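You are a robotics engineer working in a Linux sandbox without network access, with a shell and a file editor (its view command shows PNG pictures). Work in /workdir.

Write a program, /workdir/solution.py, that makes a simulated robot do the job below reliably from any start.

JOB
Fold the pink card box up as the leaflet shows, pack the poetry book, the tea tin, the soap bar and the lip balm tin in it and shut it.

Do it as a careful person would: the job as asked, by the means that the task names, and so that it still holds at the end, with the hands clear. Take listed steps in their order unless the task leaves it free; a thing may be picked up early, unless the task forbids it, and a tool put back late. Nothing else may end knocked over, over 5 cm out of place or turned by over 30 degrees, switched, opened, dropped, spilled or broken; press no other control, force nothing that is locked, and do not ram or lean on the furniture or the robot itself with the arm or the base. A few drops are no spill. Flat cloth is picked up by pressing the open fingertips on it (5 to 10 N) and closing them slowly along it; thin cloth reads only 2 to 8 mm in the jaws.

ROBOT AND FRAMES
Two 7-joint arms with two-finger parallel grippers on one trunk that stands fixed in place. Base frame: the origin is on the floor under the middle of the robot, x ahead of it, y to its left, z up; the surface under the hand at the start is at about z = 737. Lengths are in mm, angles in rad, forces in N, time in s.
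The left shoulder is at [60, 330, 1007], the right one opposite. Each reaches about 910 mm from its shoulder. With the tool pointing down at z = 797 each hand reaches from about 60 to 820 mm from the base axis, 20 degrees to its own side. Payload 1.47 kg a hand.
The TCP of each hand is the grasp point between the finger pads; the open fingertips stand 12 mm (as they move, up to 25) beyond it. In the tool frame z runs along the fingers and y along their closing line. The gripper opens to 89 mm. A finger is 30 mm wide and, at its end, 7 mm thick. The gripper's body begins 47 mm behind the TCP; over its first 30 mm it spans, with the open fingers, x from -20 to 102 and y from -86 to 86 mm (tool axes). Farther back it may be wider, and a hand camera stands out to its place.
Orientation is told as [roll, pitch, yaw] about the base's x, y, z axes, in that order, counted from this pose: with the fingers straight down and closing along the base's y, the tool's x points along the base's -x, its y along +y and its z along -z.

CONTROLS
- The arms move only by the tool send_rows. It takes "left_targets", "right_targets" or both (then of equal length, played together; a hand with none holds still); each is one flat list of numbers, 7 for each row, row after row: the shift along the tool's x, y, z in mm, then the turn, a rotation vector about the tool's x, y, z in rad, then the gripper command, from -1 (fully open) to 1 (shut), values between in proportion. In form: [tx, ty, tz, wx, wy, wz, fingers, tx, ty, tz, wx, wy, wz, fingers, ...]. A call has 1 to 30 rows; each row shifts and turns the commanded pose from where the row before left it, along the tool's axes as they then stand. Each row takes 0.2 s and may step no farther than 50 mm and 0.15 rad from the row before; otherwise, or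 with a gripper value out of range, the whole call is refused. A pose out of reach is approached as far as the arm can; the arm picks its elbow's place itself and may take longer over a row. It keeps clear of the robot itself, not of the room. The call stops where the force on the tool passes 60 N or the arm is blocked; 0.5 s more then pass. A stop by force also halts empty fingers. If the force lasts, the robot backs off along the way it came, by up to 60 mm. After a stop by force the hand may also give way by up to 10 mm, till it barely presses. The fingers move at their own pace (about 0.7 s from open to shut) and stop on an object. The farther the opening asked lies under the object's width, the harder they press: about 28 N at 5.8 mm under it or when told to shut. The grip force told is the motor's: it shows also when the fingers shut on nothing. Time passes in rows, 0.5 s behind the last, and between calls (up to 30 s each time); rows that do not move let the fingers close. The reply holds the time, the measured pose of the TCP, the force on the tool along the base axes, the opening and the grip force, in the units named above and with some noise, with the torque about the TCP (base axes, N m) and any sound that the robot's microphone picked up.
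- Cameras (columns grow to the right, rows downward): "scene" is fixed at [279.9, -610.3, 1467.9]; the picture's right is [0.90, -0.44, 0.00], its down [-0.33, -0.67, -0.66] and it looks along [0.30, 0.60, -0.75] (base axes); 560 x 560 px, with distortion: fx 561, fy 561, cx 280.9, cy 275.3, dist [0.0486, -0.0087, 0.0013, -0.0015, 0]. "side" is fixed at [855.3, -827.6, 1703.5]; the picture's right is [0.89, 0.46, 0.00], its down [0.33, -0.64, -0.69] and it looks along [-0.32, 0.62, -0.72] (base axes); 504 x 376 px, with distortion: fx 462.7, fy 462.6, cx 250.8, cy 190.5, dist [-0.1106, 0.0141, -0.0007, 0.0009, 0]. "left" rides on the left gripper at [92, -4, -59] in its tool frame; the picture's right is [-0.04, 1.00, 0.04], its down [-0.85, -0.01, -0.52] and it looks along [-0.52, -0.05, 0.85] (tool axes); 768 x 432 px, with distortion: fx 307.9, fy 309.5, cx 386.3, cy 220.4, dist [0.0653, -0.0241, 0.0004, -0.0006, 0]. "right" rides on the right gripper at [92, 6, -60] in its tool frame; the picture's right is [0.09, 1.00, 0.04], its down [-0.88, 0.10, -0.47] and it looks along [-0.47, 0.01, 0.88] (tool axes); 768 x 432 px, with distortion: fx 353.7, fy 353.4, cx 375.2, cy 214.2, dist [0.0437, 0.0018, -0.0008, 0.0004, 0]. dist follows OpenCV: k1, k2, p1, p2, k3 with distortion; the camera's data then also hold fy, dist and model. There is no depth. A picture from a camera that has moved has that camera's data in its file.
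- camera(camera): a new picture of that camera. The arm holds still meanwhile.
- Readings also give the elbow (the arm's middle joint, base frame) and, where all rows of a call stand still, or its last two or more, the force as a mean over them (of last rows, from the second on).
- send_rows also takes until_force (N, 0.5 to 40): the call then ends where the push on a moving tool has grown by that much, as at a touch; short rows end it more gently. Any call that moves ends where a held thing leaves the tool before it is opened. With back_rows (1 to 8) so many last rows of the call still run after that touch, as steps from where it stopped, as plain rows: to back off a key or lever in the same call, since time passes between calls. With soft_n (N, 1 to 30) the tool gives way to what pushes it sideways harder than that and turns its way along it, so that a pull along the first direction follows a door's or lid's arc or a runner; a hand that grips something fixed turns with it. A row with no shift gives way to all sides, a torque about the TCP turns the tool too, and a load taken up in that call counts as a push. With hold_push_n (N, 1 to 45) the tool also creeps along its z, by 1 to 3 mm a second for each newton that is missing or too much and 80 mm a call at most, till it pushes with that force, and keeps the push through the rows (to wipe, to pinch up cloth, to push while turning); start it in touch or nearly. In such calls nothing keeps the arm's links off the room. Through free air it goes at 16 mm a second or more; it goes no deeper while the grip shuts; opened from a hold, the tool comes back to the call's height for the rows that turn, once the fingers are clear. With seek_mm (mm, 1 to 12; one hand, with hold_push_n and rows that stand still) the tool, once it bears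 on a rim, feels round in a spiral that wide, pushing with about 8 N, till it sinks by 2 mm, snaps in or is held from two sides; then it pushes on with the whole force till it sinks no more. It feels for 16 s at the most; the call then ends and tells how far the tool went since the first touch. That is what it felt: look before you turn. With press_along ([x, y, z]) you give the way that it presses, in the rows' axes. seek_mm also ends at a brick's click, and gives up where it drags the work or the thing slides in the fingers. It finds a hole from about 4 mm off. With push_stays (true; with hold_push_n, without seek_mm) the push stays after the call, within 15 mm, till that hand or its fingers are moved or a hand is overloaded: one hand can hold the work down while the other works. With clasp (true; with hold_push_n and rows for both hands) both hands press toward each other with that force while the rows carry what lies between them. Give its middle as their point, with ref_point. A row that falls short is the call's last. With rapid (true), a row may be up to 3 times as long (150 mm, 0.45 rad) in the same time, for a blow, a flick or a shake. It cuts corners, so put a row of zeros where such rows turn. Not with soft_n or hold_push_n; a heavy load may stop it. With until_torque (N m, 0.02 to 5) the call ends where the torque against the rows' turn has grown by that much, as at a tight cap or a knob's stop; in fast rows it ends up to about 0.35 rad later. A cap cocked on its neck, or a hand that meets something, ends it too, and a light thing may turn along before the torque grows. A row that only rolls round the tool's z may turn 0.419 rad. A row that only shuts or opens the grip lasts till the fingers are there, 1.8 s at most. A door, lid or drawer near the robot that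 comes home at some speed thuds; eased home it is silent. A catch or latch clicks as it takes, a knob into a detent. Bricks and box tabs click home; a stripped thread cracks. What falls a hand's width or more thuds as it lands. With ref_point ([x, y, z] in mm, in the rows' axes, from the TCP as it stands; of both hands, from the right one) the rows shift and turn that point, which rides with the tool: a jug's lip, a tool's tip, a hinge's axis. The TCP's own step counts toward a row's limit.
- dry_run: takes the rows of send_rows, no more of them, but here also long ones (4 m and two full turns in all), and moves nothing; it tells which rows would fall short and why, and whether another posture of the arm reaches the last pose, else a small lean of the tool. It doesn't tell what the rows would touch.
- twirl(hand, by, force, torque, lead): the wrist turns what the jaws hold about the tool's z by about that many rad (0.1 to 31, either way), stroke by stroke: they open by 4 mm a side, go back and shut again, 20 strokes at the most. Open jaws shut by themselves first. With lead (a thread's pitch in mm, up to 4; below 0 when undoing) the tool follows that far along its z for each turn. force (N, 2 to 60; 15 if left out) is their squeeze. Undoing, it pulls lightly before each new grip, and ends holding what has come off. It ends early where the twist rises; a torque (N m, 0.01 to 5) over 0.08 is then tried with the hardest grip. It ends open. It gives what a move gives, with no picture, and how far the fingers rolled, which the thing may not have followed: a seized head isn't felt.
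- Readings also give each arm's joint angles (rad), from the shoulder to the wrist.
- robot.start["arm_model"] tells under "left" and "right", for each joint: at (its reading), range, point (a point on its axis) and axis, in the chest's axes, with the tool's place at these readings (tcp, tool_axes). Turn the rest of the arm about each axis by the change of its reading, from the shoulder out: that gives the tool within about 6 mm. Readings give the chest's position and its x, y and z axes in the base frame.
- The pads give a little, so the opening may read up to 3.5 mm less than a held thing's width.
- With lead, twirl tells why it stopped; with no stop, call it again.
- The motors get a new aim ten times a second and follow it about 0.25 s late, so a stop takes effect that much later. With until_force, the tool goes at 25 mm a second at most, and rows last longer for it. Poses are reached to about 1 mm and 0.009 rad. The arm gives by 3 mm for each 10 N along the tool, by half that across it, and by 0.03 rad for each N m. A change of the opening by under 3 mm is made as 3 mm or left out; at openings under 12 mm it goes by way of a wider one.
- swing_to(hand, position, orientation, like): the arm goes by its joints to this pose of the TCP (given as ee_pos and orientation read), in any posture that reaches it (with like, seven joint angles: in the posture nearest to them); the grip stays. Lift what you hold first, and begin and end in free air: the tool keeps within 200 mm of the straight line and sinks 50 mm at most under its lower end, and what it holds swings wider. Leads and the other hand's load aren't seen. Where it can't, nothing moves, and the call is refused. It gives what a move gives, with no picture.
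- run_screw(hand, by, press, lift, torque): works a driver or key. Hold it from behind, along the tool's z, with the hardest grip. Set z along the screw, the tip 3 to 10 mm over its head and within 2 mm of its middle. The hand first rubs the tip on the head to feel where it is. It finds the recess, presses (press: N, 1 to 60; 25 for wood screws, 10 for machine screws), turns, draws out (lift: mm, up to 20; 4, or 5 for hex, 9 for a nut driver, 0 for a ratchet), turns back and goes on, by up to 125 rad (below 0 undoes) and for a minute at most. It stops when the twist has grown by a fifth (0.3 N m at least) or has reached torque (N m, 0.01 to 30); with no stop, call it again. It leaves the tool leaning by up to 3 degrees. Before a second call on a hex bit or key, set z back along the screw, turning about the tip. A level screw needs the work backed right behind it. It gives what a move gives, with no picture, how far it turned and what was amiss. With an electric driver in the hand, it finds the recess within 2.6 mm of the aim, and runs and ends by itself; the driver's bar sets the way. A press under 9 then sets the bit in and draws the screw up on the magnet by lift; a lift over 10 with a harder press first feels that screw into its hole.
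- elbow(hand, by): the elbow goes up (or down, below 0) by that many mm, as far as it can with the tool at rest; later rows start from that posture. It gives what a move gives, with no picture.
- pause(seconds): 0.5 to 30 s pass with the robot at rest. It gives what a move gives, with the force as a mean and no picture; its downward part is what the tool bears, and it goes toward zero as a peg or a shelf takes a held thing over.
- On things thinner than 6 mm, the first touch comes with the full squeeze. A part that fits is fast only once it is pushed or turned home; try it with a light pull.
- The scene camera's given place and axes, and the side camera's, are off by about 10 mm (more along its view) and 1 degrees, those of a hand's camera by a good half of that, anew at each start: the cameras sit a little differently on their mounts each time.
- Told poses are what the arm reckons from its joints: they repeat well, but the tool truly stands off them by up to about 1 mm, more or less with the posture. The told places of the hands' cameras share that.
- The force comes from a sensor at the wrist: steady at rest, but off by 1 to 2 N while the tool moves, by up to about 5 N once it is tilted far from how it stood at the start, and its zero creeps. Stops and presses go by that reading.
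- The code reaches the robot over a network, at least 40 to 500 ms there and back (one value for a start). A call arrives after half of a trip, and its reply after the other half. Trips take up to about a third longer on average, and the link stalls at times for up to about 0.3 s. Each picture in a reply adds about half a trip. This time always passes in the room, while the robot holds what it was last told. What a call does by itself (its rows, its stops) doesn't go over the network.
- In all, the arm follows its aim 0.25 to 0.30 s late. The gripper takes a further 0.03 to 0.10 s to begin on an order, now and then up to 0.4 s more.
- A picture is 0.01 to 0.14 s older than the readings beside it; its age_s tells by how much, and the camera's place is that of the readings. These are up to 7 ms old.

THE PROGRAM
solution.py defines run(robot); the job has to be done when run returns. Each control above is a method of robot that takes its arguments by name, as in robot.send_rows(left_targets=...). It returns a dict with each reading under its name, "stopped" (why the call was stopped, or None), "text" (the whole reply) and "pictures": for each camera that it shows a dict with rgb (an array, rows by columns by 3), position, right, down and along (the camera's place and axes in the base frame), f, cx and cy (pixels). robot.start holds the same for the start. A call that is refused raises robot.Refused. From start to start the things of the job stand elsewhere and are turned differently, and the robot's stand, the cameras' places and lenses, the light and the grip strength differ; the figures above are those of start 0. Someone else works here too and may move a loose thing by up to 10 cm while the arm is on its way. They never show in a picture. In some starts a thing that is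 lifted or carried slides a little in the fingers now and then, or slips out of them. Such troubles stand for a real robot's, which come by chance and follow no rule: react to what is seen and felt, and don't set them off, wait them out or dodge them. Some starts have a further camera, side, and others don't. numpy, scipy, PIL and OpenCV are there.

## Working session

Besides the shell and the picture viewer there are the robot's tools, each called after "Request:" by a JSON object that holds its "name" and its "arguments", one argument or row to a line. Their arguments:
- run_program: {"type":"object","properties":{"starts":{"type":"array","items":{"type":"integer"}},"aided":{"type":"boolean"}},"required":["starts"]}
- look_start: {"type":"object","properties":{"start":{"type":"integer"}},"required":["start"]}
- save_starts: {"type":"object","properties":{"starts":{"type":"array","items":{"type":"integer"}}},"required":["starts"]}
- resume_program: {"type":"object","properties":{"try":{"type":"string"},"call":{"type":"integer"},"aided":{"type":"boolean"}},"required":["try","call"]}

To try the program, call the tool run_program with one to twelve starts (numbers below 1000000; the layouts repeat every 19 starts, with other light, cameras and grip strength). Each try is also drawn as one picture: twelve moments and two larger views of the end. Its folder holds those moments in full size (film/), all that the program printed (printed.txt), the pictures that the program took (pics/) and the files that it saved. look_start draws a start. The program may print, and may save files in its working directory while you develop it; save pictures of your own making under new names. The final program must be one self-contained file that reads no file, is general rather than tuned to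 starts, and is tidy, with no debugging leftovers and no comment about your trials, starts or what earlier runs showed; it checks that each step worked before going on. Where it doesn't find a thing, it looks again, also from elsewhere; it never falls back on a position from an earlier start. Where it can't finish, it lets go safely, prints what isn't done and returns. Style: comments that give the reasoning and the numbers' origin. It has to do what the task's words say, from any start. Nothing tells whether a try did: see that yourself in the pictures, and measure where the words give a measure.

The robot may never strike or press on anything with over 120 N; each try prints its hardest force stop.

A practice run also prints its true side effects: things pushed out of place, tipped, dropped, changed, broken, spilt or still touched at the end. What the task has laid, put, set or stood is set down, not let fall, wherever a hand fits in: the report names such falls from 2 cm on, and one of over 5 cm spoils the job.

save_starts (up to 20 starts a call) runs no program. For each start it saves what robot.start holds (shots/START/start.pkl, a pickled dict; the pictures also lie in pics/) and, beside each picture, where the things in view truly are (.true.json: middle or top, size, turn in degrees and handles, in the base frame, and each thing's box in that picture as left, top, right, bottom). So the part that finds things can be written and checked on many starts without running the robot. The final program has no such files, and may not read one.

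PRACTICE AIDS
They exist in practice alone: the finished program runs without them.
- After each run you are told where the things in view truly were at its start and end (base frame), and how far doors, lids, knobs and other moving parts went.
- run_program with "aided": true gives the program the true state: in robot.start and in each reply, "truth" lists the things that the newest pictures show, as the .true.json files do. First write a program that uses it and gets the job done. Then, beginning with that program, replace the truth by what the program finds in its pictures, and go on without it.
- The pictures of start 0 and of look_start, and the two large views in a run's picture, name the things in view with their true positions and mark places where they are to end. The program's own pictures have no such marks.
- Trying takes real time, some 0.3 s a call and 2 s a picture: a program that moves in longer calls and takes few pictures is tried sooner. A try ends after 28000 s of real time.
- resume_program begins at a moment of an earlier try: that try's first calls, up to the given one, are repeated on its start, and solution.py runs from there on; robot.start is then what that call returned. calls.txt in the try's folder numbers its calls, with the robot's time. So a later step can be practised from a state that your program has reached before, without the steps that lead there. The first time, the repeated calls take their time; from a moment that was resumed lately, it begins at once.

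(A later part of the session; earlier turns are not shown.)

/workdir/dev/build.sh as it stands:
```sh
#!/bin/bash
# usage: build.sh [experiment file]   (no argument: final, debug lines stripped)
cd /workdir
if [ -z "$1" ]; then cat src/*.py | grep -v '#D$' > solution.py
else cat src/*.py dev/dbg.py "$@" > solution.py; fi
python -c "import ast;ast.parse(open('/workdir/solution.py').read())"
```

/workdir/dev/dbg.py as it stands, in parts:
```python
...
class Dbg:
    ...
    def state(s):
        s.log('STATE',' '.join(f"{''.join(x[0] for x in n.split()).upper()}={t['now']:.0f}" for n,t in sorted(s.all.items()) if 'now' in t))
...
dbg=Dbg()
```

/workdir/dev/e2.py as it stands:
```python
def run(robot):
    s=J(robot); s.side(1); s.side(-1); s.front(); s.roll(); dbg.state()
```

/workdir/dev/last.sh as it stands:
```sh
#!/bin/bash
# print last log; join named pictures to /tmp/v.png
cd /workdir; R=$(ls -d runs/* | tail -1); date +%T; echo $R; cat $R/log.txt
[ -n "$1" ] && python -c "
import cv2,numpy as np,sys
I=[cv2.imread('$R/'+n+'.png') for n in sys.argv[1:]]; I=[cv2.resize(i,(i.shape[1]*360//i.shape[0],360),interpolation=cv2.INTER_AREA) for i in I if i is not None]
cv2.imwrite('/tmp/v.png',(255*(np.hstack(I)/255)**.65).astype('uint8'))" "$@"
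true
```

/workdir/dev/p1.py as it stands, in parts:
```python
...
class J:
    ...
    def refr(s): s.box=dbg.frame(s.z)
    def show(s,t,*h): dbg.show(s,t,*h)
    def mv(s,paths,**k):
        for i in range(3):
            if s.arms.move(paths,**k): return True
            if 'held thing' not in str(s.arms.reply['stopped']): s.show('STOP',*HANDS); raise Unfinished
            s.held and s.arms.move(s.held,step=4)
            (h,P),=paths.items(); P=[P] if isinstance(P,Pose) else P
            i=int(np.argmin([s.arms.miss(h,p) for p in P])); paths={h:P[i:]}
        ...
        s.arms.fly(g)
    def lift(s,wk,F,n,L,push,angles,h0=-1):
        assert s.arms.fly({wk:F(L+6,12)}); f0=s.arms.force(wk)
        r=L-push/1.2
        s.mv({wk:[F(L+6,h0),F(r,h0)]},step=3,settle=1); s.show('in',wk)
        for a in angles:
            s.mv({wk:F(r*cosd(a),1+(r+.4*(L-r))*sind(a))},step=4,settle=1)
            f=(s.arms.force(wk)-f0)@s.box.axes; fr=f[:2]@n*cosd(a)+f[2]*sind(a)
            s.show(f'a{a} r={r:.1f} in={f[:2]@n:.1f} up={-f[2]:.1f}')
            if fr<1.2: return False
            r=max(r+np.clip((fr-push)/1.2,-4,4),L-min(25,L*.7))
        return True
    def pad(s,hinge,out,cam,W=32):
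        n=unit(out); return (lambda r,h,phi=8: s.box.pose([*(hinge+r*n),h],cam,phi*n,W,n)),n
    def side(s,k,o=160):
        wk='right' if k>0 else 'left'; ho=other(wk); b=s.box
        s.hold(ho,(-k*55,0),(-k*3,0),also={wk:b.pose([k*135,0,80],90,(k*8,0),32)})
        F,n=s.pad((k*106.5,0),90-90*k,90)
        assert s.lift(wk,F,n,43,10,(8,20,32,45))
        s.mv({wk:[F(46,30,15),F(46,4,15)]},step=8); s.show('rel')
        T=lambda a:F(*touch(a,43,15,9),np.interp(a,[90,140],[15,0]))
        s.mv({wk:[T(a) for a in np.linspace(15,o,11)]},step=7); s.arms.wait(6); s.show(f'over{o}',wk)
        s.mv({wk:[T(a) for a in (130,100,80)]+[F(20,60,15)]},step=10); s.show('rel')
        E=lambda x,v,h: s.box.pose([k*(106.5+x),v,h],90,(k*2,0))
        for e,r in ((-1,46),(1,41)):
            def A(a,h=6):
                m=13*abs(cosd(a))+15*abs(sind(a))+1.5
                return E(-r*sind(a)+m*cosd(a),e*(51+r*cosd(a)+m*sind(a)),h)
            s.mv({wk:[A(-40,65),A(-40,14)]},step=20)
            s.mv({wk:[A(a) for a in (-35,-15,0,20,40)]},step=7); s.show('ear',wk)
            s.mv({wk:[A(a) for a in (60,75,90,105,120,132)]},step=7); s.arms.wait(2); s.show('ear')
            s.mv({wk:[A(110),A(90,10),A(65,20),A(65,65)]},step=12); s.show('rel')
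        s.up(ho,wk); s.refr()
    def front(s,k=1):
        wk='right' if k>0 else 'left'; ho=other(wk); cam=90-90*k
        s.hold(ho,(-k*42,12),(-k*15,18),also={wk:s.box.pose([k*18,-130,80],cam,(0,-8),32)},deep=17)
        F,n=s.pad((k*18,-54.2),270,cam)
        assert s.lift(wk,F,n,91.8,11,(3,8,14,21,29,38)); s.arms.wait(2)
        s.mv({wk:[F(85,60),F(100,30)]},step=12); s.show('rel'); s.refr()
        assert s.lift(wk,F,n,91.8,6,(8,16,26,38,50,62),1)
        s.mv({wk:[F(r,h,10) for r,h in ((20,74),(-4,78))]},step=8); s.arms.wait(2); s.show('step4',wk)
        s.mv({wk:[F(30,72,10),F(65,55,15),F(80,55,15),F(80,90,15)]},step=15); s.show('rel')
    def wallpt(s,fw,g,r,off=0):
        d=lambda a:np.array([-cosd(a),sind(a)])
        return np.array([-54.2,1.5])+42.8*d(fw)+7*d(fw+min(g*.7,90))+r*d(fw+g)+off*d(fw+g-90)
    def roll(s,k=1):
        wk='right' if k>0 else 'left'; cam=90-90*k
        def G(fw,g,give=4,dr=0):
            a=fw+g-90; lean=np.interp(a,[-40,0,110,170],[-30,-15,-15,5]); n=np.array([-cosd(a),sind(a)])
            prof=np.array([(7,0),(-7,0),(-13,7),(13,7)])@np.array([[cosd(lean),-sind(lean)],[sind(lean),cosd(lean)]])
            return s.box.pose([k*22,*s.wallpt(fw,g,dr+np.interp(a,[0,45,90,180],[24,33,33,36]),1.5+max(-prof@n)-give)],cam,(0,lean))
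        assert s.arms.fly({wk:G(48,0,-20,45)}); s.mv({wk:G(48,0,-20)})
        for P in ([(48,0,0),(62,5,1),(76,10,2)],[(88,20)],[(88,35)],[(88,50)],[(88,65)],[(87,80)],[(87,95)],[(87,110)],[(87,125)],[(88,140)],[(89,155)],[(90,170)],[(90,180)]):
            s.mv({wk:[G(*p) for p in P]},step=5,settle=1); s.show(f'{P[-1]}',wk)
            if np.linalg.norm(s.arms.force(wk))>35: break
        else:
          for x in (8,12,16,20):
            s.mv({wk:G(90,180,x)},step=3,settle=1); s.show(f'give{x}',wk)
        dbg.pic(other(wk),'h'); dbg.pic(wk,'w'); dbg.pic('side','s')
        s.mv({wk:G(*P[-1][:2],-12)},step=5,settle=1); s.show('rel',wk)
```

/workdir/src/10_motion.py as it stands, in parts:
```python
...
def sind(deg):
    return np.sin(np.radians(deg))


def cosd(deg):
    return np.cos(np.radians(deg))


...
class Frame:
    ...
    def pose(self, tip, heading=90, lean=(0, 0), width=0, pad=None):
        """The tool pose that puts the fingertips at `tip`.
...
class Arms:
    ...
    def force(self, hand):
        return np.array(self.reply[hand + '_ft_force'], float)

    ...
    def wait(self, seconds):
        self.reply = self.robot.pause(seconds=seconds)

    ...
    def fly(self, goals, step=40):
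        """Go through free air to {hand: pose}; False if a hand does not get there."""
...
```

View /tmp/v.png

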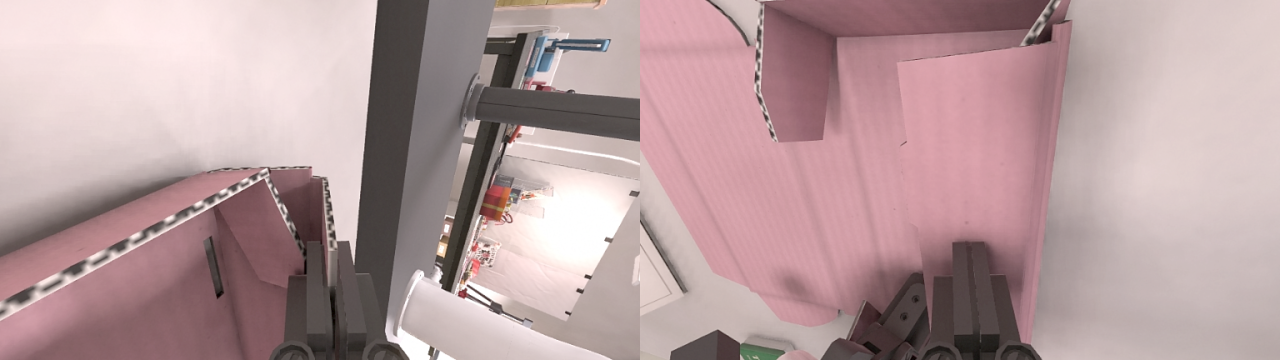

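```bash
cd /workdir && python - <<'E'
s=open('dev/p1.py').read()
i=s.index('    def lift'); j=s.index('    def pad')
s=s[:i]+'''    def lift(s,wk,F,n,L,push,angles,h0=-1):
        assert s.arms.fly({wk:F(L+6,12)}); f0=s.arms.force(wk)
        q=push; c=1.1+.5*abs(n[1])
        s.mv({wk:[F(L+6,h0),F(L-c*q,h0)]},step=3,settle=1); s.show('in',wk)
        for a in angles:
            s.mv({wk:F((L-c*q)*cosd(a),1+(L-.5*q)*sind(a))},step=4,settle=1)
            f=(s.arms.force(wk)-f0)@s.box.axes; fr=f[:2]@n*cosd(a)+f[2]*sind(a)
            s.show(f'a{a} q={q:.1f} in={f[:2]@n:.1f} up={-f[2]:.1f}')
            if fr<1.2: return False
            q=min(q+np.clip(.8*(push-fr),-3,3),push+6)
        return True
'''+s[j:]
s=s.replace("s.mv({wk:[A(110),A(90,10),A(65,20),A(65,65)]},step=12); s.show('rel')","s.mv({wk:[A(110),A(90),A(70),A(55),A(55,65)]},step=12); s.show('rel')")
s=s.replace("def side(s,k,o=160)","def side(s,k,o=165)").replace("120,132)","120,135)")
s=s.replace('''        F,n=s.pad((k*18,-54.2),270,cam)
        assert s.lift(wk,F,n,91.8,11,(3,8,14,21,29,38)); s.arms.wait(2)
        s.mv({wk:[F(85,60),F(100,30)]},step=12); s.show('rel'); s.refr()
''','''        F,n=s.pad((-k*20,-99),270,cam)
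        assert s.lift(wk,F,n,47,14,(4,14,25,36,46,56)); s.arms.wait(2)
        s.mv({wk:[F(45,45),F(56,30)]},step=12); s.show('rel'); s.refr()
        F,n=s.pad((k*18,-54.2),270,cam)
''')
s=s.replace("return s.box.pose([k*22,*s.wallpt(fw,g,dr+np.interp(a,[0,45,90,180],[24,33,33,36]),1.5+max(-prof@n)-give)],cam,(0,lean))",
"return s.box.pose([k*22,*(s.wallpt(fw,g,dr+np.interp(a,[0,45,90,180],[24,31,33,36]),1.5+max(-prof@n))-give*n*([1.3,.5] if give>0 else 1))],cam,(0,lean))").replace("def G(fw,g,give=4,dr=0)","def G(fw,g,give=5,dr=0)").replace("for x in (8,12,16,20)","for x in (8,11,14,17,20)").replace("[(88,20)]","[(88,20,3)]")
open('dev/p1.py','w').write(s)
E
dev/build.sh dev/p1.py dev/e2.py; rm /tmp/v.png
```

```text
(no output)
```

Request:
{"name": "run_program", "arguments": {
  "starts": [14],
  "aided": true
}}

```text
start 14: the program crashed; ended at 161 s after 68 calls; force stops 0; side effects: reader box is still touched; reader box inner is still touched; picture: runs/022_start14/film.png
truly, at the start (base frame, mm): pink card box middle [434.0, 17.0, 733.0], turned -95.0 degrees; poetry book middle [488.0, -271.0, 740.0], turned -93.0 degrees; pink card box inside top [435.0, 17.0, 735.0], turned -95.0 degrees; tea tin middle [659.0, 208.0, 740.0], turned 95.0 degrees; soap bar middle [429.0, 266.0, 740.0], turned -145.0 degrees; lip balm tin middle [322.0, -209.0, 740.0], turned -20.0 degrees; pink card box right back ear middle [497.0, -117.0, 733.0], turned to 0.0 degrees (shut 90.0, open 0.0); pink card box right lid wing middle [571.0, -113.0, 733.0], turned to 0.0 degrees (shut 90.0, open 0.0); small bulb middle [466.0, -440.0, 756.0], turned -142.0 degrees; pink card box right side middle [422.0, -110.0, 733.0], turned to 0.0 degrees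 (shut 90.0, open 0.0); pink card box left side middle [445.0, 145.0, 733.0], turned to 0.0 degrees (shut 90.0, open 0.0); pink card box left back ear middle [520.0, 138.0, 733.0], turned to 0.0 degrees (shut 90.0, open 0.0); pink card box left front ear middle [368.0, 152.0, 733.0], turned to -0.0 degrees (shut 90.0, open 0.0); battery middle [493.0, -475.0, 749.0], turned -142.0 degrees; pink card box right front ear middle [345.0, -103.0, 733.0], turned to -0.0 degrees (shut 90.0, open 0.0); pink card box left lid wing middle [592.0, 121.0, 733.0], turned to 0.0 degrees (shut 90.0, open 0.0)
truly, at the end (base frame, mm): pink card box middle [449.0, 15.0, 733.0], turned -94.0 degrees; poetry book middle [488.0, -271.0, 740.0], turned -93.0 degrees; pink card box inside top [451.0, 15.0, 735.0], turned -94.0 degrees; tea tin middle [659.0, 208.0, 740.0], turned 95.0 degrees; soap bar middle [429.0, 266.0, 740.0], turned -145.0 degrees; lip balm tin middle [322.0, -209.0, 740.0], turned -20.0 degrees; pink card box inner wall middle [343.0, 22.0, 776.0], turned to 12.7 degrees (shut 90.0, open 0.0); pink card box left back ear middle [512.0, 96.0, 757.0], turned to 73.5 degrees (shut 90.0, open 0.0); pink card box wall top middle [354.0, 21.0, 755.0], turned to 27.5 degrees (shut 90.0, open 0.0); pink card box left side middle [456.0, 123.0, 755.0], turned to 84.2 degrees (shut 90.0, open 0.0); pink card box front wall middle [375.0, 20.0, 742.0], turned to 25.6 degrees (shut 90.0, open 0.0); pink card box back wall middle [524.0, 9.0, 733.0], turned to 0.0 degrees (shut 90.0, open 0.0); pink card box left front ear middle [396.0, 102.0, 757.0], turned to 72.2 degrees (shut 90.0, open 0.0); pink card box right front ear middle [384.0, -64.0, 757.0], turned to 72.5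 degrees (shut 90.0, open 0.0); pink card box lid middle [595.0, 4.0, 733.0], turned to -0.0 degrees (shut 90.0, open 0.0); pink card box right back ear middle [500.0, -74.0, 757.0], turned to 73.4 degrees (shut 90.0, open 0.0)
truly, parts that move: pink card box right back ear turns from 90 (shut) to 0 (open) degrees: 0 at the start, -62.2 to 132.4 on the way, 73.4 at the end; pink card box right lid wing turns from 90 (shut) to 0 (open) degrees: 0 at the start, 0 to 0 on the way, 0 at the end; pink card box right side turns from 90 (shut) to 0 (open) degrees: 0 at the start, 0 to 155.6 on the way, 88.1 at the end; pink card box left side turns from 90 (shut) to 0 (open) degrees: 0 at the start, 0 to 157.3 on the way, 84.2 at the end; pink card box left back ear turns from 90 (shut) to 0 (open) degrees: 0 at the start, -67.8 to 132.3 on the way, 73.5 at the end; pink card box left front ear turns from 90 (shut) to 0 (open) degrees: -0 at the start, -67.9 to 128.3 on the way, 72.2 at the end; pink card box right front ear turns from 90 (shut) to 0 (open) degrees: -0 at the start, -62.3 to 129.1 on the way, 72.5 at the end; pink card box left lid wing turns from 90 (shut) to 0 (open) degrees: 0 at the start, 0 to 0 on the way, 0 at the end
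Traceback (most recent call last):
  File "solution.py", line 327, in run
    s=J(robot); s.side(1); s.side(-1); s.front(); s.roll(); dbg.state()
                                       ~~~~~~~^^
  File "solution.py", line 305, in front
    assert s.lift(wk,F,n,91.8,6,(8,16,26,38,50,62),1)
           ~~~~~~^^^^^^^^^^^^^^^^^^^^^^^^^^^^^^^^^^^^
AssertionError
```

```bash
/workdir/dev/last.sh h w | sed 's/ 1.[4 ]\]/]/' | grep -v "^\[[0-3]\?[0-9]\] \(a[0-9]\|in\|hold\)"
```

```text
20:18:53
runs/022_start14
[11] rel RS=16 box[-2.2 1.8] -95 0
[13] over165 r tip[57.8 0.8 15.5] F[ 1.8 -0.7 7.3] w32.4 RBE=-62 RFE=-62 RS=156 box[-2.2 1.8] -95 0
[14] rel RBE=-32 RFE=-32 RS=91 box[-2.2 1.8] -95 0
[16] ear r tip[ 93.1 -99.8 5.8] F[0.8 0.1 0.1] w0.0 RFE=31 box[-1.2 1.9] -95 0
[18] ear RFE=129 box[-1.2 1.9] -95 0
[19] rel RFE=72 RS=88 box[-1.2 1.9] -95 0
[21] ear r tip[96.9 96. 6.7] F[0.8 0.4 0.1] w0.0 RBE=33 box[-1.2 1.9] -95 0
[23] ear RBE=132 box[-1.2 1.9] -95 0
[24] rel RBE=74 box[-1.2 1.9] -95 0
[35] rel LS=15 box[0.9 1.1] -95 0
[37] over165 l tip[-57.8 0.9 15. ] F[-1. -1.1 7.4] w32.4 LBE=-68 LFE=-68 LS=157 box[1.8 2.2] -95 0
[38] rel LBE=-36 LFE=-36 LS=92 box[0.8 2.1] -95 0
[40] ear l tip[ -92.9 -100.3 5.9] F[ 0.1 -0.7 0.1] w0.0 LFE=31 box[0.8 2.1] -95 0
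[42] ear LFE=128 LS=89 box[0.8 2.1] -95 0
[43] rel LFE=71 box[0.8 2.1] -95 0
[45] ear l tip[-96.4 95.9 6.1] F[-0.4 0.2 0.2] w0.0 LBE=34 box[0.8 2.1] -95 0
[47] ear LBE=132 box[0.8 2.1] -95 0
[48] rel LBE=74 box[0.8 2.1] -95 0
[52] hold l tip[-41.3 16.6 7. ] F[-1.9 -6.2 29.5] w0.0 box[1.5 5.2] -95 0
[54] in r tip[ -19.3 -117.8 2.3] F[ 2.3 -14.9 6.6] w34.8 box[-0.8 9.] -95 0
[55] a4 q=14.0 in=13.9 up=0.5 box[-0.9 10.] -94 0
[56] a14 q=14.1 in=13.4 up=-0.6 IW=3 WT=4 box[-0.9 10.] -94 0
[57] a25 q=14.8 in=14.7 up=-1.5 IW=8 WT=8 box[-0.9 10.] -94 0
[58] a36 q=14.8 in=15.0 up=-2.8 FW=4 IW=11 WT=12 box[-0.9 10.] -94 0
[59] a46 q=15.0 in=14.0 up=-3.7 IW=14 WT=15 box[-1. 11. 1.] -94 0
[60] a56 q=16.3 in=11.9 up=-5.6 IW=17 WT=31 box[-1. 11. 1.] -94 0
[62] rel IW=4 WT=13 box[-0.6 7.] -94 0
[64] in r tip[ 19.9 -126.5 2.5] F[ 1.9 -9.1 2.9] w33.6 WT=10 box[ 0.1 -1.] -94 0
[65] a8 q=6.0 in=5.4 up=-1.1 IW=8 WT=18 box[0. 0. 1.] -94 0
[66] a16 q=6.4 in=3.0 up=0.2 FW=8 WT=21 box[0. 0. 1.] -94 0
[67] a26 q=8.9 in=3.2 up=0.2 FW=14 IW=12 WT=26 box[0. 0. 1.] -94 0
[68] a38 q=11.5 in=2.4 up=1.2 FW=26 LS=84 box[0. 0. 1.] -94 0[ WARN:0@0.015] global loadsave.cpp:275 findDecoder imread_('runs/022_start14/h.png'): can't open/read file: check file path/integrity
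[ WARN:0@0.015] global loadsave.cpp:275 findDecoder imread_('runs/022_start14/w.png'): can't open/read file: check file path/integrity
Traceback (most recent call last):
  File "<string>", line 4, in <module>
    cv2.imwrite('/tmp/v.png',(255*(np.hstack(I)/255)**.65).astype('uint8'))
                                   ~~~~~~~~~^^^
ValueError: need at least one array to concatenate
```

```bash
cd /workdir && python - <<'E'
s=open('dev/p1.py').read()
s=s.replace('''        assert s.lift(wk,F,n,91.8,6,(8,16,26,38,50,62),1)
        s.mv({wk:[F(r,h,10) for r,h in ((20,74),(-4,78))]},step=8); s.arms.wait(2); s.show('step4',wk)
        s.mv({wk:[F(30,72,10),F(65,55,15),F(80,55,15),F(80,90,15)]},step=15); s.show('rel')
''','''        s.mv({wk:[F(100,20),F(100,3)]},step=8)
        s.mv({wk:[F(r,h) for r,h in ((84,3),(80,13),(76,25),(69,38),(58,52))]},step=5); s.show('second',wk)
        s.front2(k)
    def front2(s,k=1):
        wk='right' if k>0 else 'left'; cam=90-90*k; F,n=s.pad((k*18,-54.2),270,cam)
        s.mv({wk:[F(r,h,10) for r,h in ((38,65),(15,74),(-8,76),(-24,74))]},step=8); s.arms.wait(2); s.show('step4',wk)
        s.mv({wk:[F(10,74,10),F(40,66,15),F(60,66,15),F(60,100,15)]},step=15); s.show('rel')
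''')
s=s.replace("G(48,0,-20,45)","G(50,22,-20,45)").replace("G(48,0,-20)","G(50,22,-20)").replace("[(48,0,0),(62,5,1),(76,10,2)],[(88,20,3)],[(88,35)],","[(50,22,0),(62,26,1),(76,32,2)],[(86,40,3)],")
open('dev/p1.py','w').write(s)
E
cat > dev/e2.py <<'E'
def run(robot):
    s=J(robot,731.6); s.front2(); s.roll(); dbg.state()
E
dev/build.sh dev/p1.py dev/e2.py; sed -i 's/^\[ -n "$1" \] && python/[ -f "$R\/$1.png" ] \&\& python/' dev/last.sh
```

```text
(no output)
```

Request:
{"name": "resume_program", "arguments": {
  "try": "022_start14",
  "call": 68,
  "aided": true
}}

```text
start 14: the program ran to its end; ended at 199 s after 27 calls; force stops 0; side effects: reader box is still touched; picture: runs/023_start14/film.png
truly, at the start (base frame, mm): pink card box middle [434.0, 17.0, 733.0], turned -95.0 degrees; poetry book middle [488.0, -271.0, 740.0], turned -93.0 degrees; pink card box inside top [435.0, 17.0, 735.0], turned -95.0 degrees; tea tin middle [659.0, 208.0, 740.0], turned 95.0 degrees; soap bar middle [429.0, 266.0, 740.0], turned -145.0 degrees; lip balm tin middle [322.0, -209.0, 740.0], turned -20.0 degrees; pink card box right back ear middle [497.0, -117.0, 733.0], turned to 0.0 degrees (shut 90.0, open 0.0); pink card box right lid wing middle [571.0, -113.0, 733.0], turned to 0.0 degrees (shut 90.0, open 0.0); small bulb middle [466.0, -440.0, 756.0], turned -142.0 degrees; pink card box right side middle [422.0, -110.0, 733.0], turned to 0.0 degrees (shut 90.0, open 0.0); pink card box left side middle [445.0, 145.0, 733.0], turned to 0.0 degrees (shut 90.0, open 0.0); pink card box left back ear middle [520.0, 138.0, 733.0], turned to 0.0 degrees (shut 90.0, open 0.0); pink card box left front ear middle [368.0,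 152.0, 733.0], turned to -0.0 degrees (shut 90.0, open 0.0); battery middle [493.0, -475.0, 749.0], turned -142.0 degrees; pink card box right front ear middle [345.0, -103.0, 733.0], turned to -0.0 degrees (shut 90.0, open 0.0); pink card box left lid wing middle [592.0, 121.0, 733.0], turned to 0.0 degrees (shut 90.0, open 0.0)
truly, at the end (base frame, mm): pink card box middle [437.0, 14.0, 733.0], turned -101.0 degrees; poetry book middle [488.0, -271.0, 740.0], turned -93.0 degrees; pink card box inside top [439.0, 14.0, 735.0], turned -101.0 degrees; tea tin middle [659.0, 208.0, 740.0], turned 95.0 degrees; soap bar middle [429.0, 266.0, 740.0], turned -145.0 degrees; lip balm tin middle [322.0, -209.0, 740.0], turned -20.0 degrees; pink card box left back ear middle [509.0, 85.0, 754.0], turned to 73.5 degrees (shut 90.0, open 0.0); pink card box left side middle [457.0, 119.0, 755.0], turned to 89.9 degrees (shut 90.0, open 0.0); pink card box inner wall middle [377.0, 25.0, 787.0], turned to 33.2 degrees (shut 90.0, open 0.0); pink card box front wall middle [371.0, 27.0, 750.0], turned to 53.3 degrees (shut 90.0, open 0.0); pink card box left front ear middle [401.0, 102.0, 755.0], turned to 87.2 degrees (shut 90.0, open 0.0); pink card box right front ear middle [371.0, -54.0, 755.0], turned to 87.1 degrees (shut 90.0, open 0.0); pink card box wall top middle [360.0, 29.0, 771.0], turned to 56.8 degrees (shut 90.0, open 0.0); pink card box back wall middle [511.0, 0.0, 733.0], turned to 0.1 degrees (shut 90.0, open 0.0); pink card box right side middle [417.0, -91.0, 755.0], turned to 89.8 degrees (shut 90.0, open 0.0); pink card box right back ear middle [478.0, -79.0, 755.0], turned to 73.4 degrees (shut 90.0, open 0.0)
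truly, parts that move: pink card box right back ear turns from 90 (shut) to 0 (open) degrees: 0 at the start, -62.2 to 132.4 on the way, 73.4 at the end; pink card box right lid wing turns from 90 (shut) to 0 (open) degrees: 0 at the start, 0 to 0 on the way, 0 at the end; pink card box right side turns from 90 (shut) to 0 (open) degrees: 0 at the start, 0 to 155.6 on the way, 89.8 at the end; pink card box left side turns from 90 (shut) to 0 (open) degrees: 0 at the start, 0 to 157.3 on the way, 89.9 at the end; pink card box left back ear turns from 90 (shut) to 0 (open) degrees: 0 at the start, -67.8 to 132.3 on the way, 73.5 at the end; pink card box left front ear turns from 90 (shut) to 0 (open) degrees: -0 at the start, -67.9 to 128.3 on the way, 87.2 at the end; pink card box right front ear turns from 90 (shut) to 0 (open) degrees: -0 at the start, -62.3 to 129.1 on the way, 87.1 at the end; pink card box left lid wing turns from 90 (shut) to 0 (open) degrees: 0 at the start, 0 to 0 on the way, 0 at the end
```

```bash
/workdir/dev/last.sh h w | sed 's/ 1.[4 ]\]/]/'
```

```text
20:24:33
runs/023_start14
[3] step4 r tip[ 17.2 -14. 77.6] F[ 0.3 -3.7 -0.2] w32.4 FW=92 IW=11 LBE=74 LFE=99 LS=79 RBE=73 RFE=99 RS=79 WT=26 box[0. 0.] -94 0
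[4] rel FW=49 IW=6 LFE=78 RFE=77 WT=15 box[0. 0.] -94 0
[7] (76, 32, 2) r tip[ 21.6 -59.8 78.2] F[-0.3 -0.9 -1. ] w0.0 FW=83 LFE=88 RFE=88 WT=17 box[ 0.1 -1.] -94 0
[8] (86, 40, 3) r tip[ 21.6 -37.9 78.1] F[-0.4 -2.6 -0.5] w0.0 FW=91 IW=10 LFE=94 RFE=94 WT=23 box[ 0.1 -1.] -94 0
[9] (88, 50) r tip[ 21.5 -27.5 73.2] F[ 0.5 -4.2 0.5] w0.0 FW=93 IW=14 LFE=107 RFE=106 WT=31 box[ 1.1 -0.9] -94 0
[10] (88, 65) r tip[ 21.2 -19.9 65.8] F[ 1.1 -3.4 1.6] w0.0 IW=16 LFE=109 RFE=109 WT=43 box[ 1.1 -0.9] -94 0
[11] (87, 80) r tip[ 21. -16. 57.9] F[ 1.3 -2.8 4.1] w0.0 IW=18 WT=53 box[ 1.1 -0.9] -94 0
[12] (87, 95) r tip[ 21.2 -15.1 53.1] F[ 2.8 -3.8 9.4] w0.0 IW=24 LFE=111 LS=81 RFE=111 RS=81 WT=56 box[ 0.1 -1.] -94 0
[13] (87, 110) r tip[ 20.9 -15.5 46.6] F[ 3.6 -5. 12.9] w0.0 FW=92 IW=30 LS=85 RS=85 WT=63 box[ 0.1 -1.] -94 0
[14] (87, 125) r tip[ 20.8 -16.2 43.7] F[ 7.6 -6.2 25.5] w0.0 IW=40 WT=58 box[ 0.1 -1.] -94 0
[15] (88, 140) r tip[ 20. -19.7 26.5] F[-0.9 2.1 4.2] w0.0 FW=87 IW=45 LFE=89 LS=89 RFE=89 RS=89 WT=87 box[ 0.1 -1.] -94 0
[16] (89, 155) r tip[ 20.2 -23.4 20.9] F[-1.2 3. 4.4] w0.0 IW=50 WT=93 box[ 1.1 -1.9] -94 0
[17] (90, 170) r tip[ 20. -27.6 16.9] F[-1.3 5.5 5.1] w0.0 FW=88 IW=54 WT=98 box[ 1.2 -2.9] -95 0
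[18] (90, 180) r tip[ 20.2 -30.2 15.2] F[-1. 6.6 8.3] w0.0 IW=60 box[ 1.3 -3.9] -95 0
[19] give8 r tip[ 20. -32.6 15.3] F[-1. 9. 7.1] w0.0 box[ 1.4 -5.9] -96 0
[20] give11 r tip[ 19.7 -35.8 15.4] F[-1.6 10.5 6.1] w0.0 box[ 2.6 -8.8] -97 0
[21] give14 r tip[ 19.5 -38.5 15.4] F[-2.1 12.5 5.5] w0.0 box[ 2.8 -10.8] -98 0
[22] give17 r tip[ 19.4 -41.2 15.2] F[-4.2 14.4 3.6] w0.0 box[ 3. -13.8] -99 0
[23] give20 r tip[ 19.2 -43.6 15.4] F[-4.9 16.8 3. ] w0.0 box[ 4.1 -15.8] -101 0
[27] rel r tip[ 21.8 -19.6 8.5] F[-0.1 -0.4 -0.9] w0.0 FW=53 IW=33 LFE=87 RFE=87 WT=57 box[ 1.8 -11.9] -101 0
STATE BW=0 FW=53 IW=33 LBE=74 LFE=87 LS=90 L=-0 RBE=73 RFE=87 RS=90 WT=57
```

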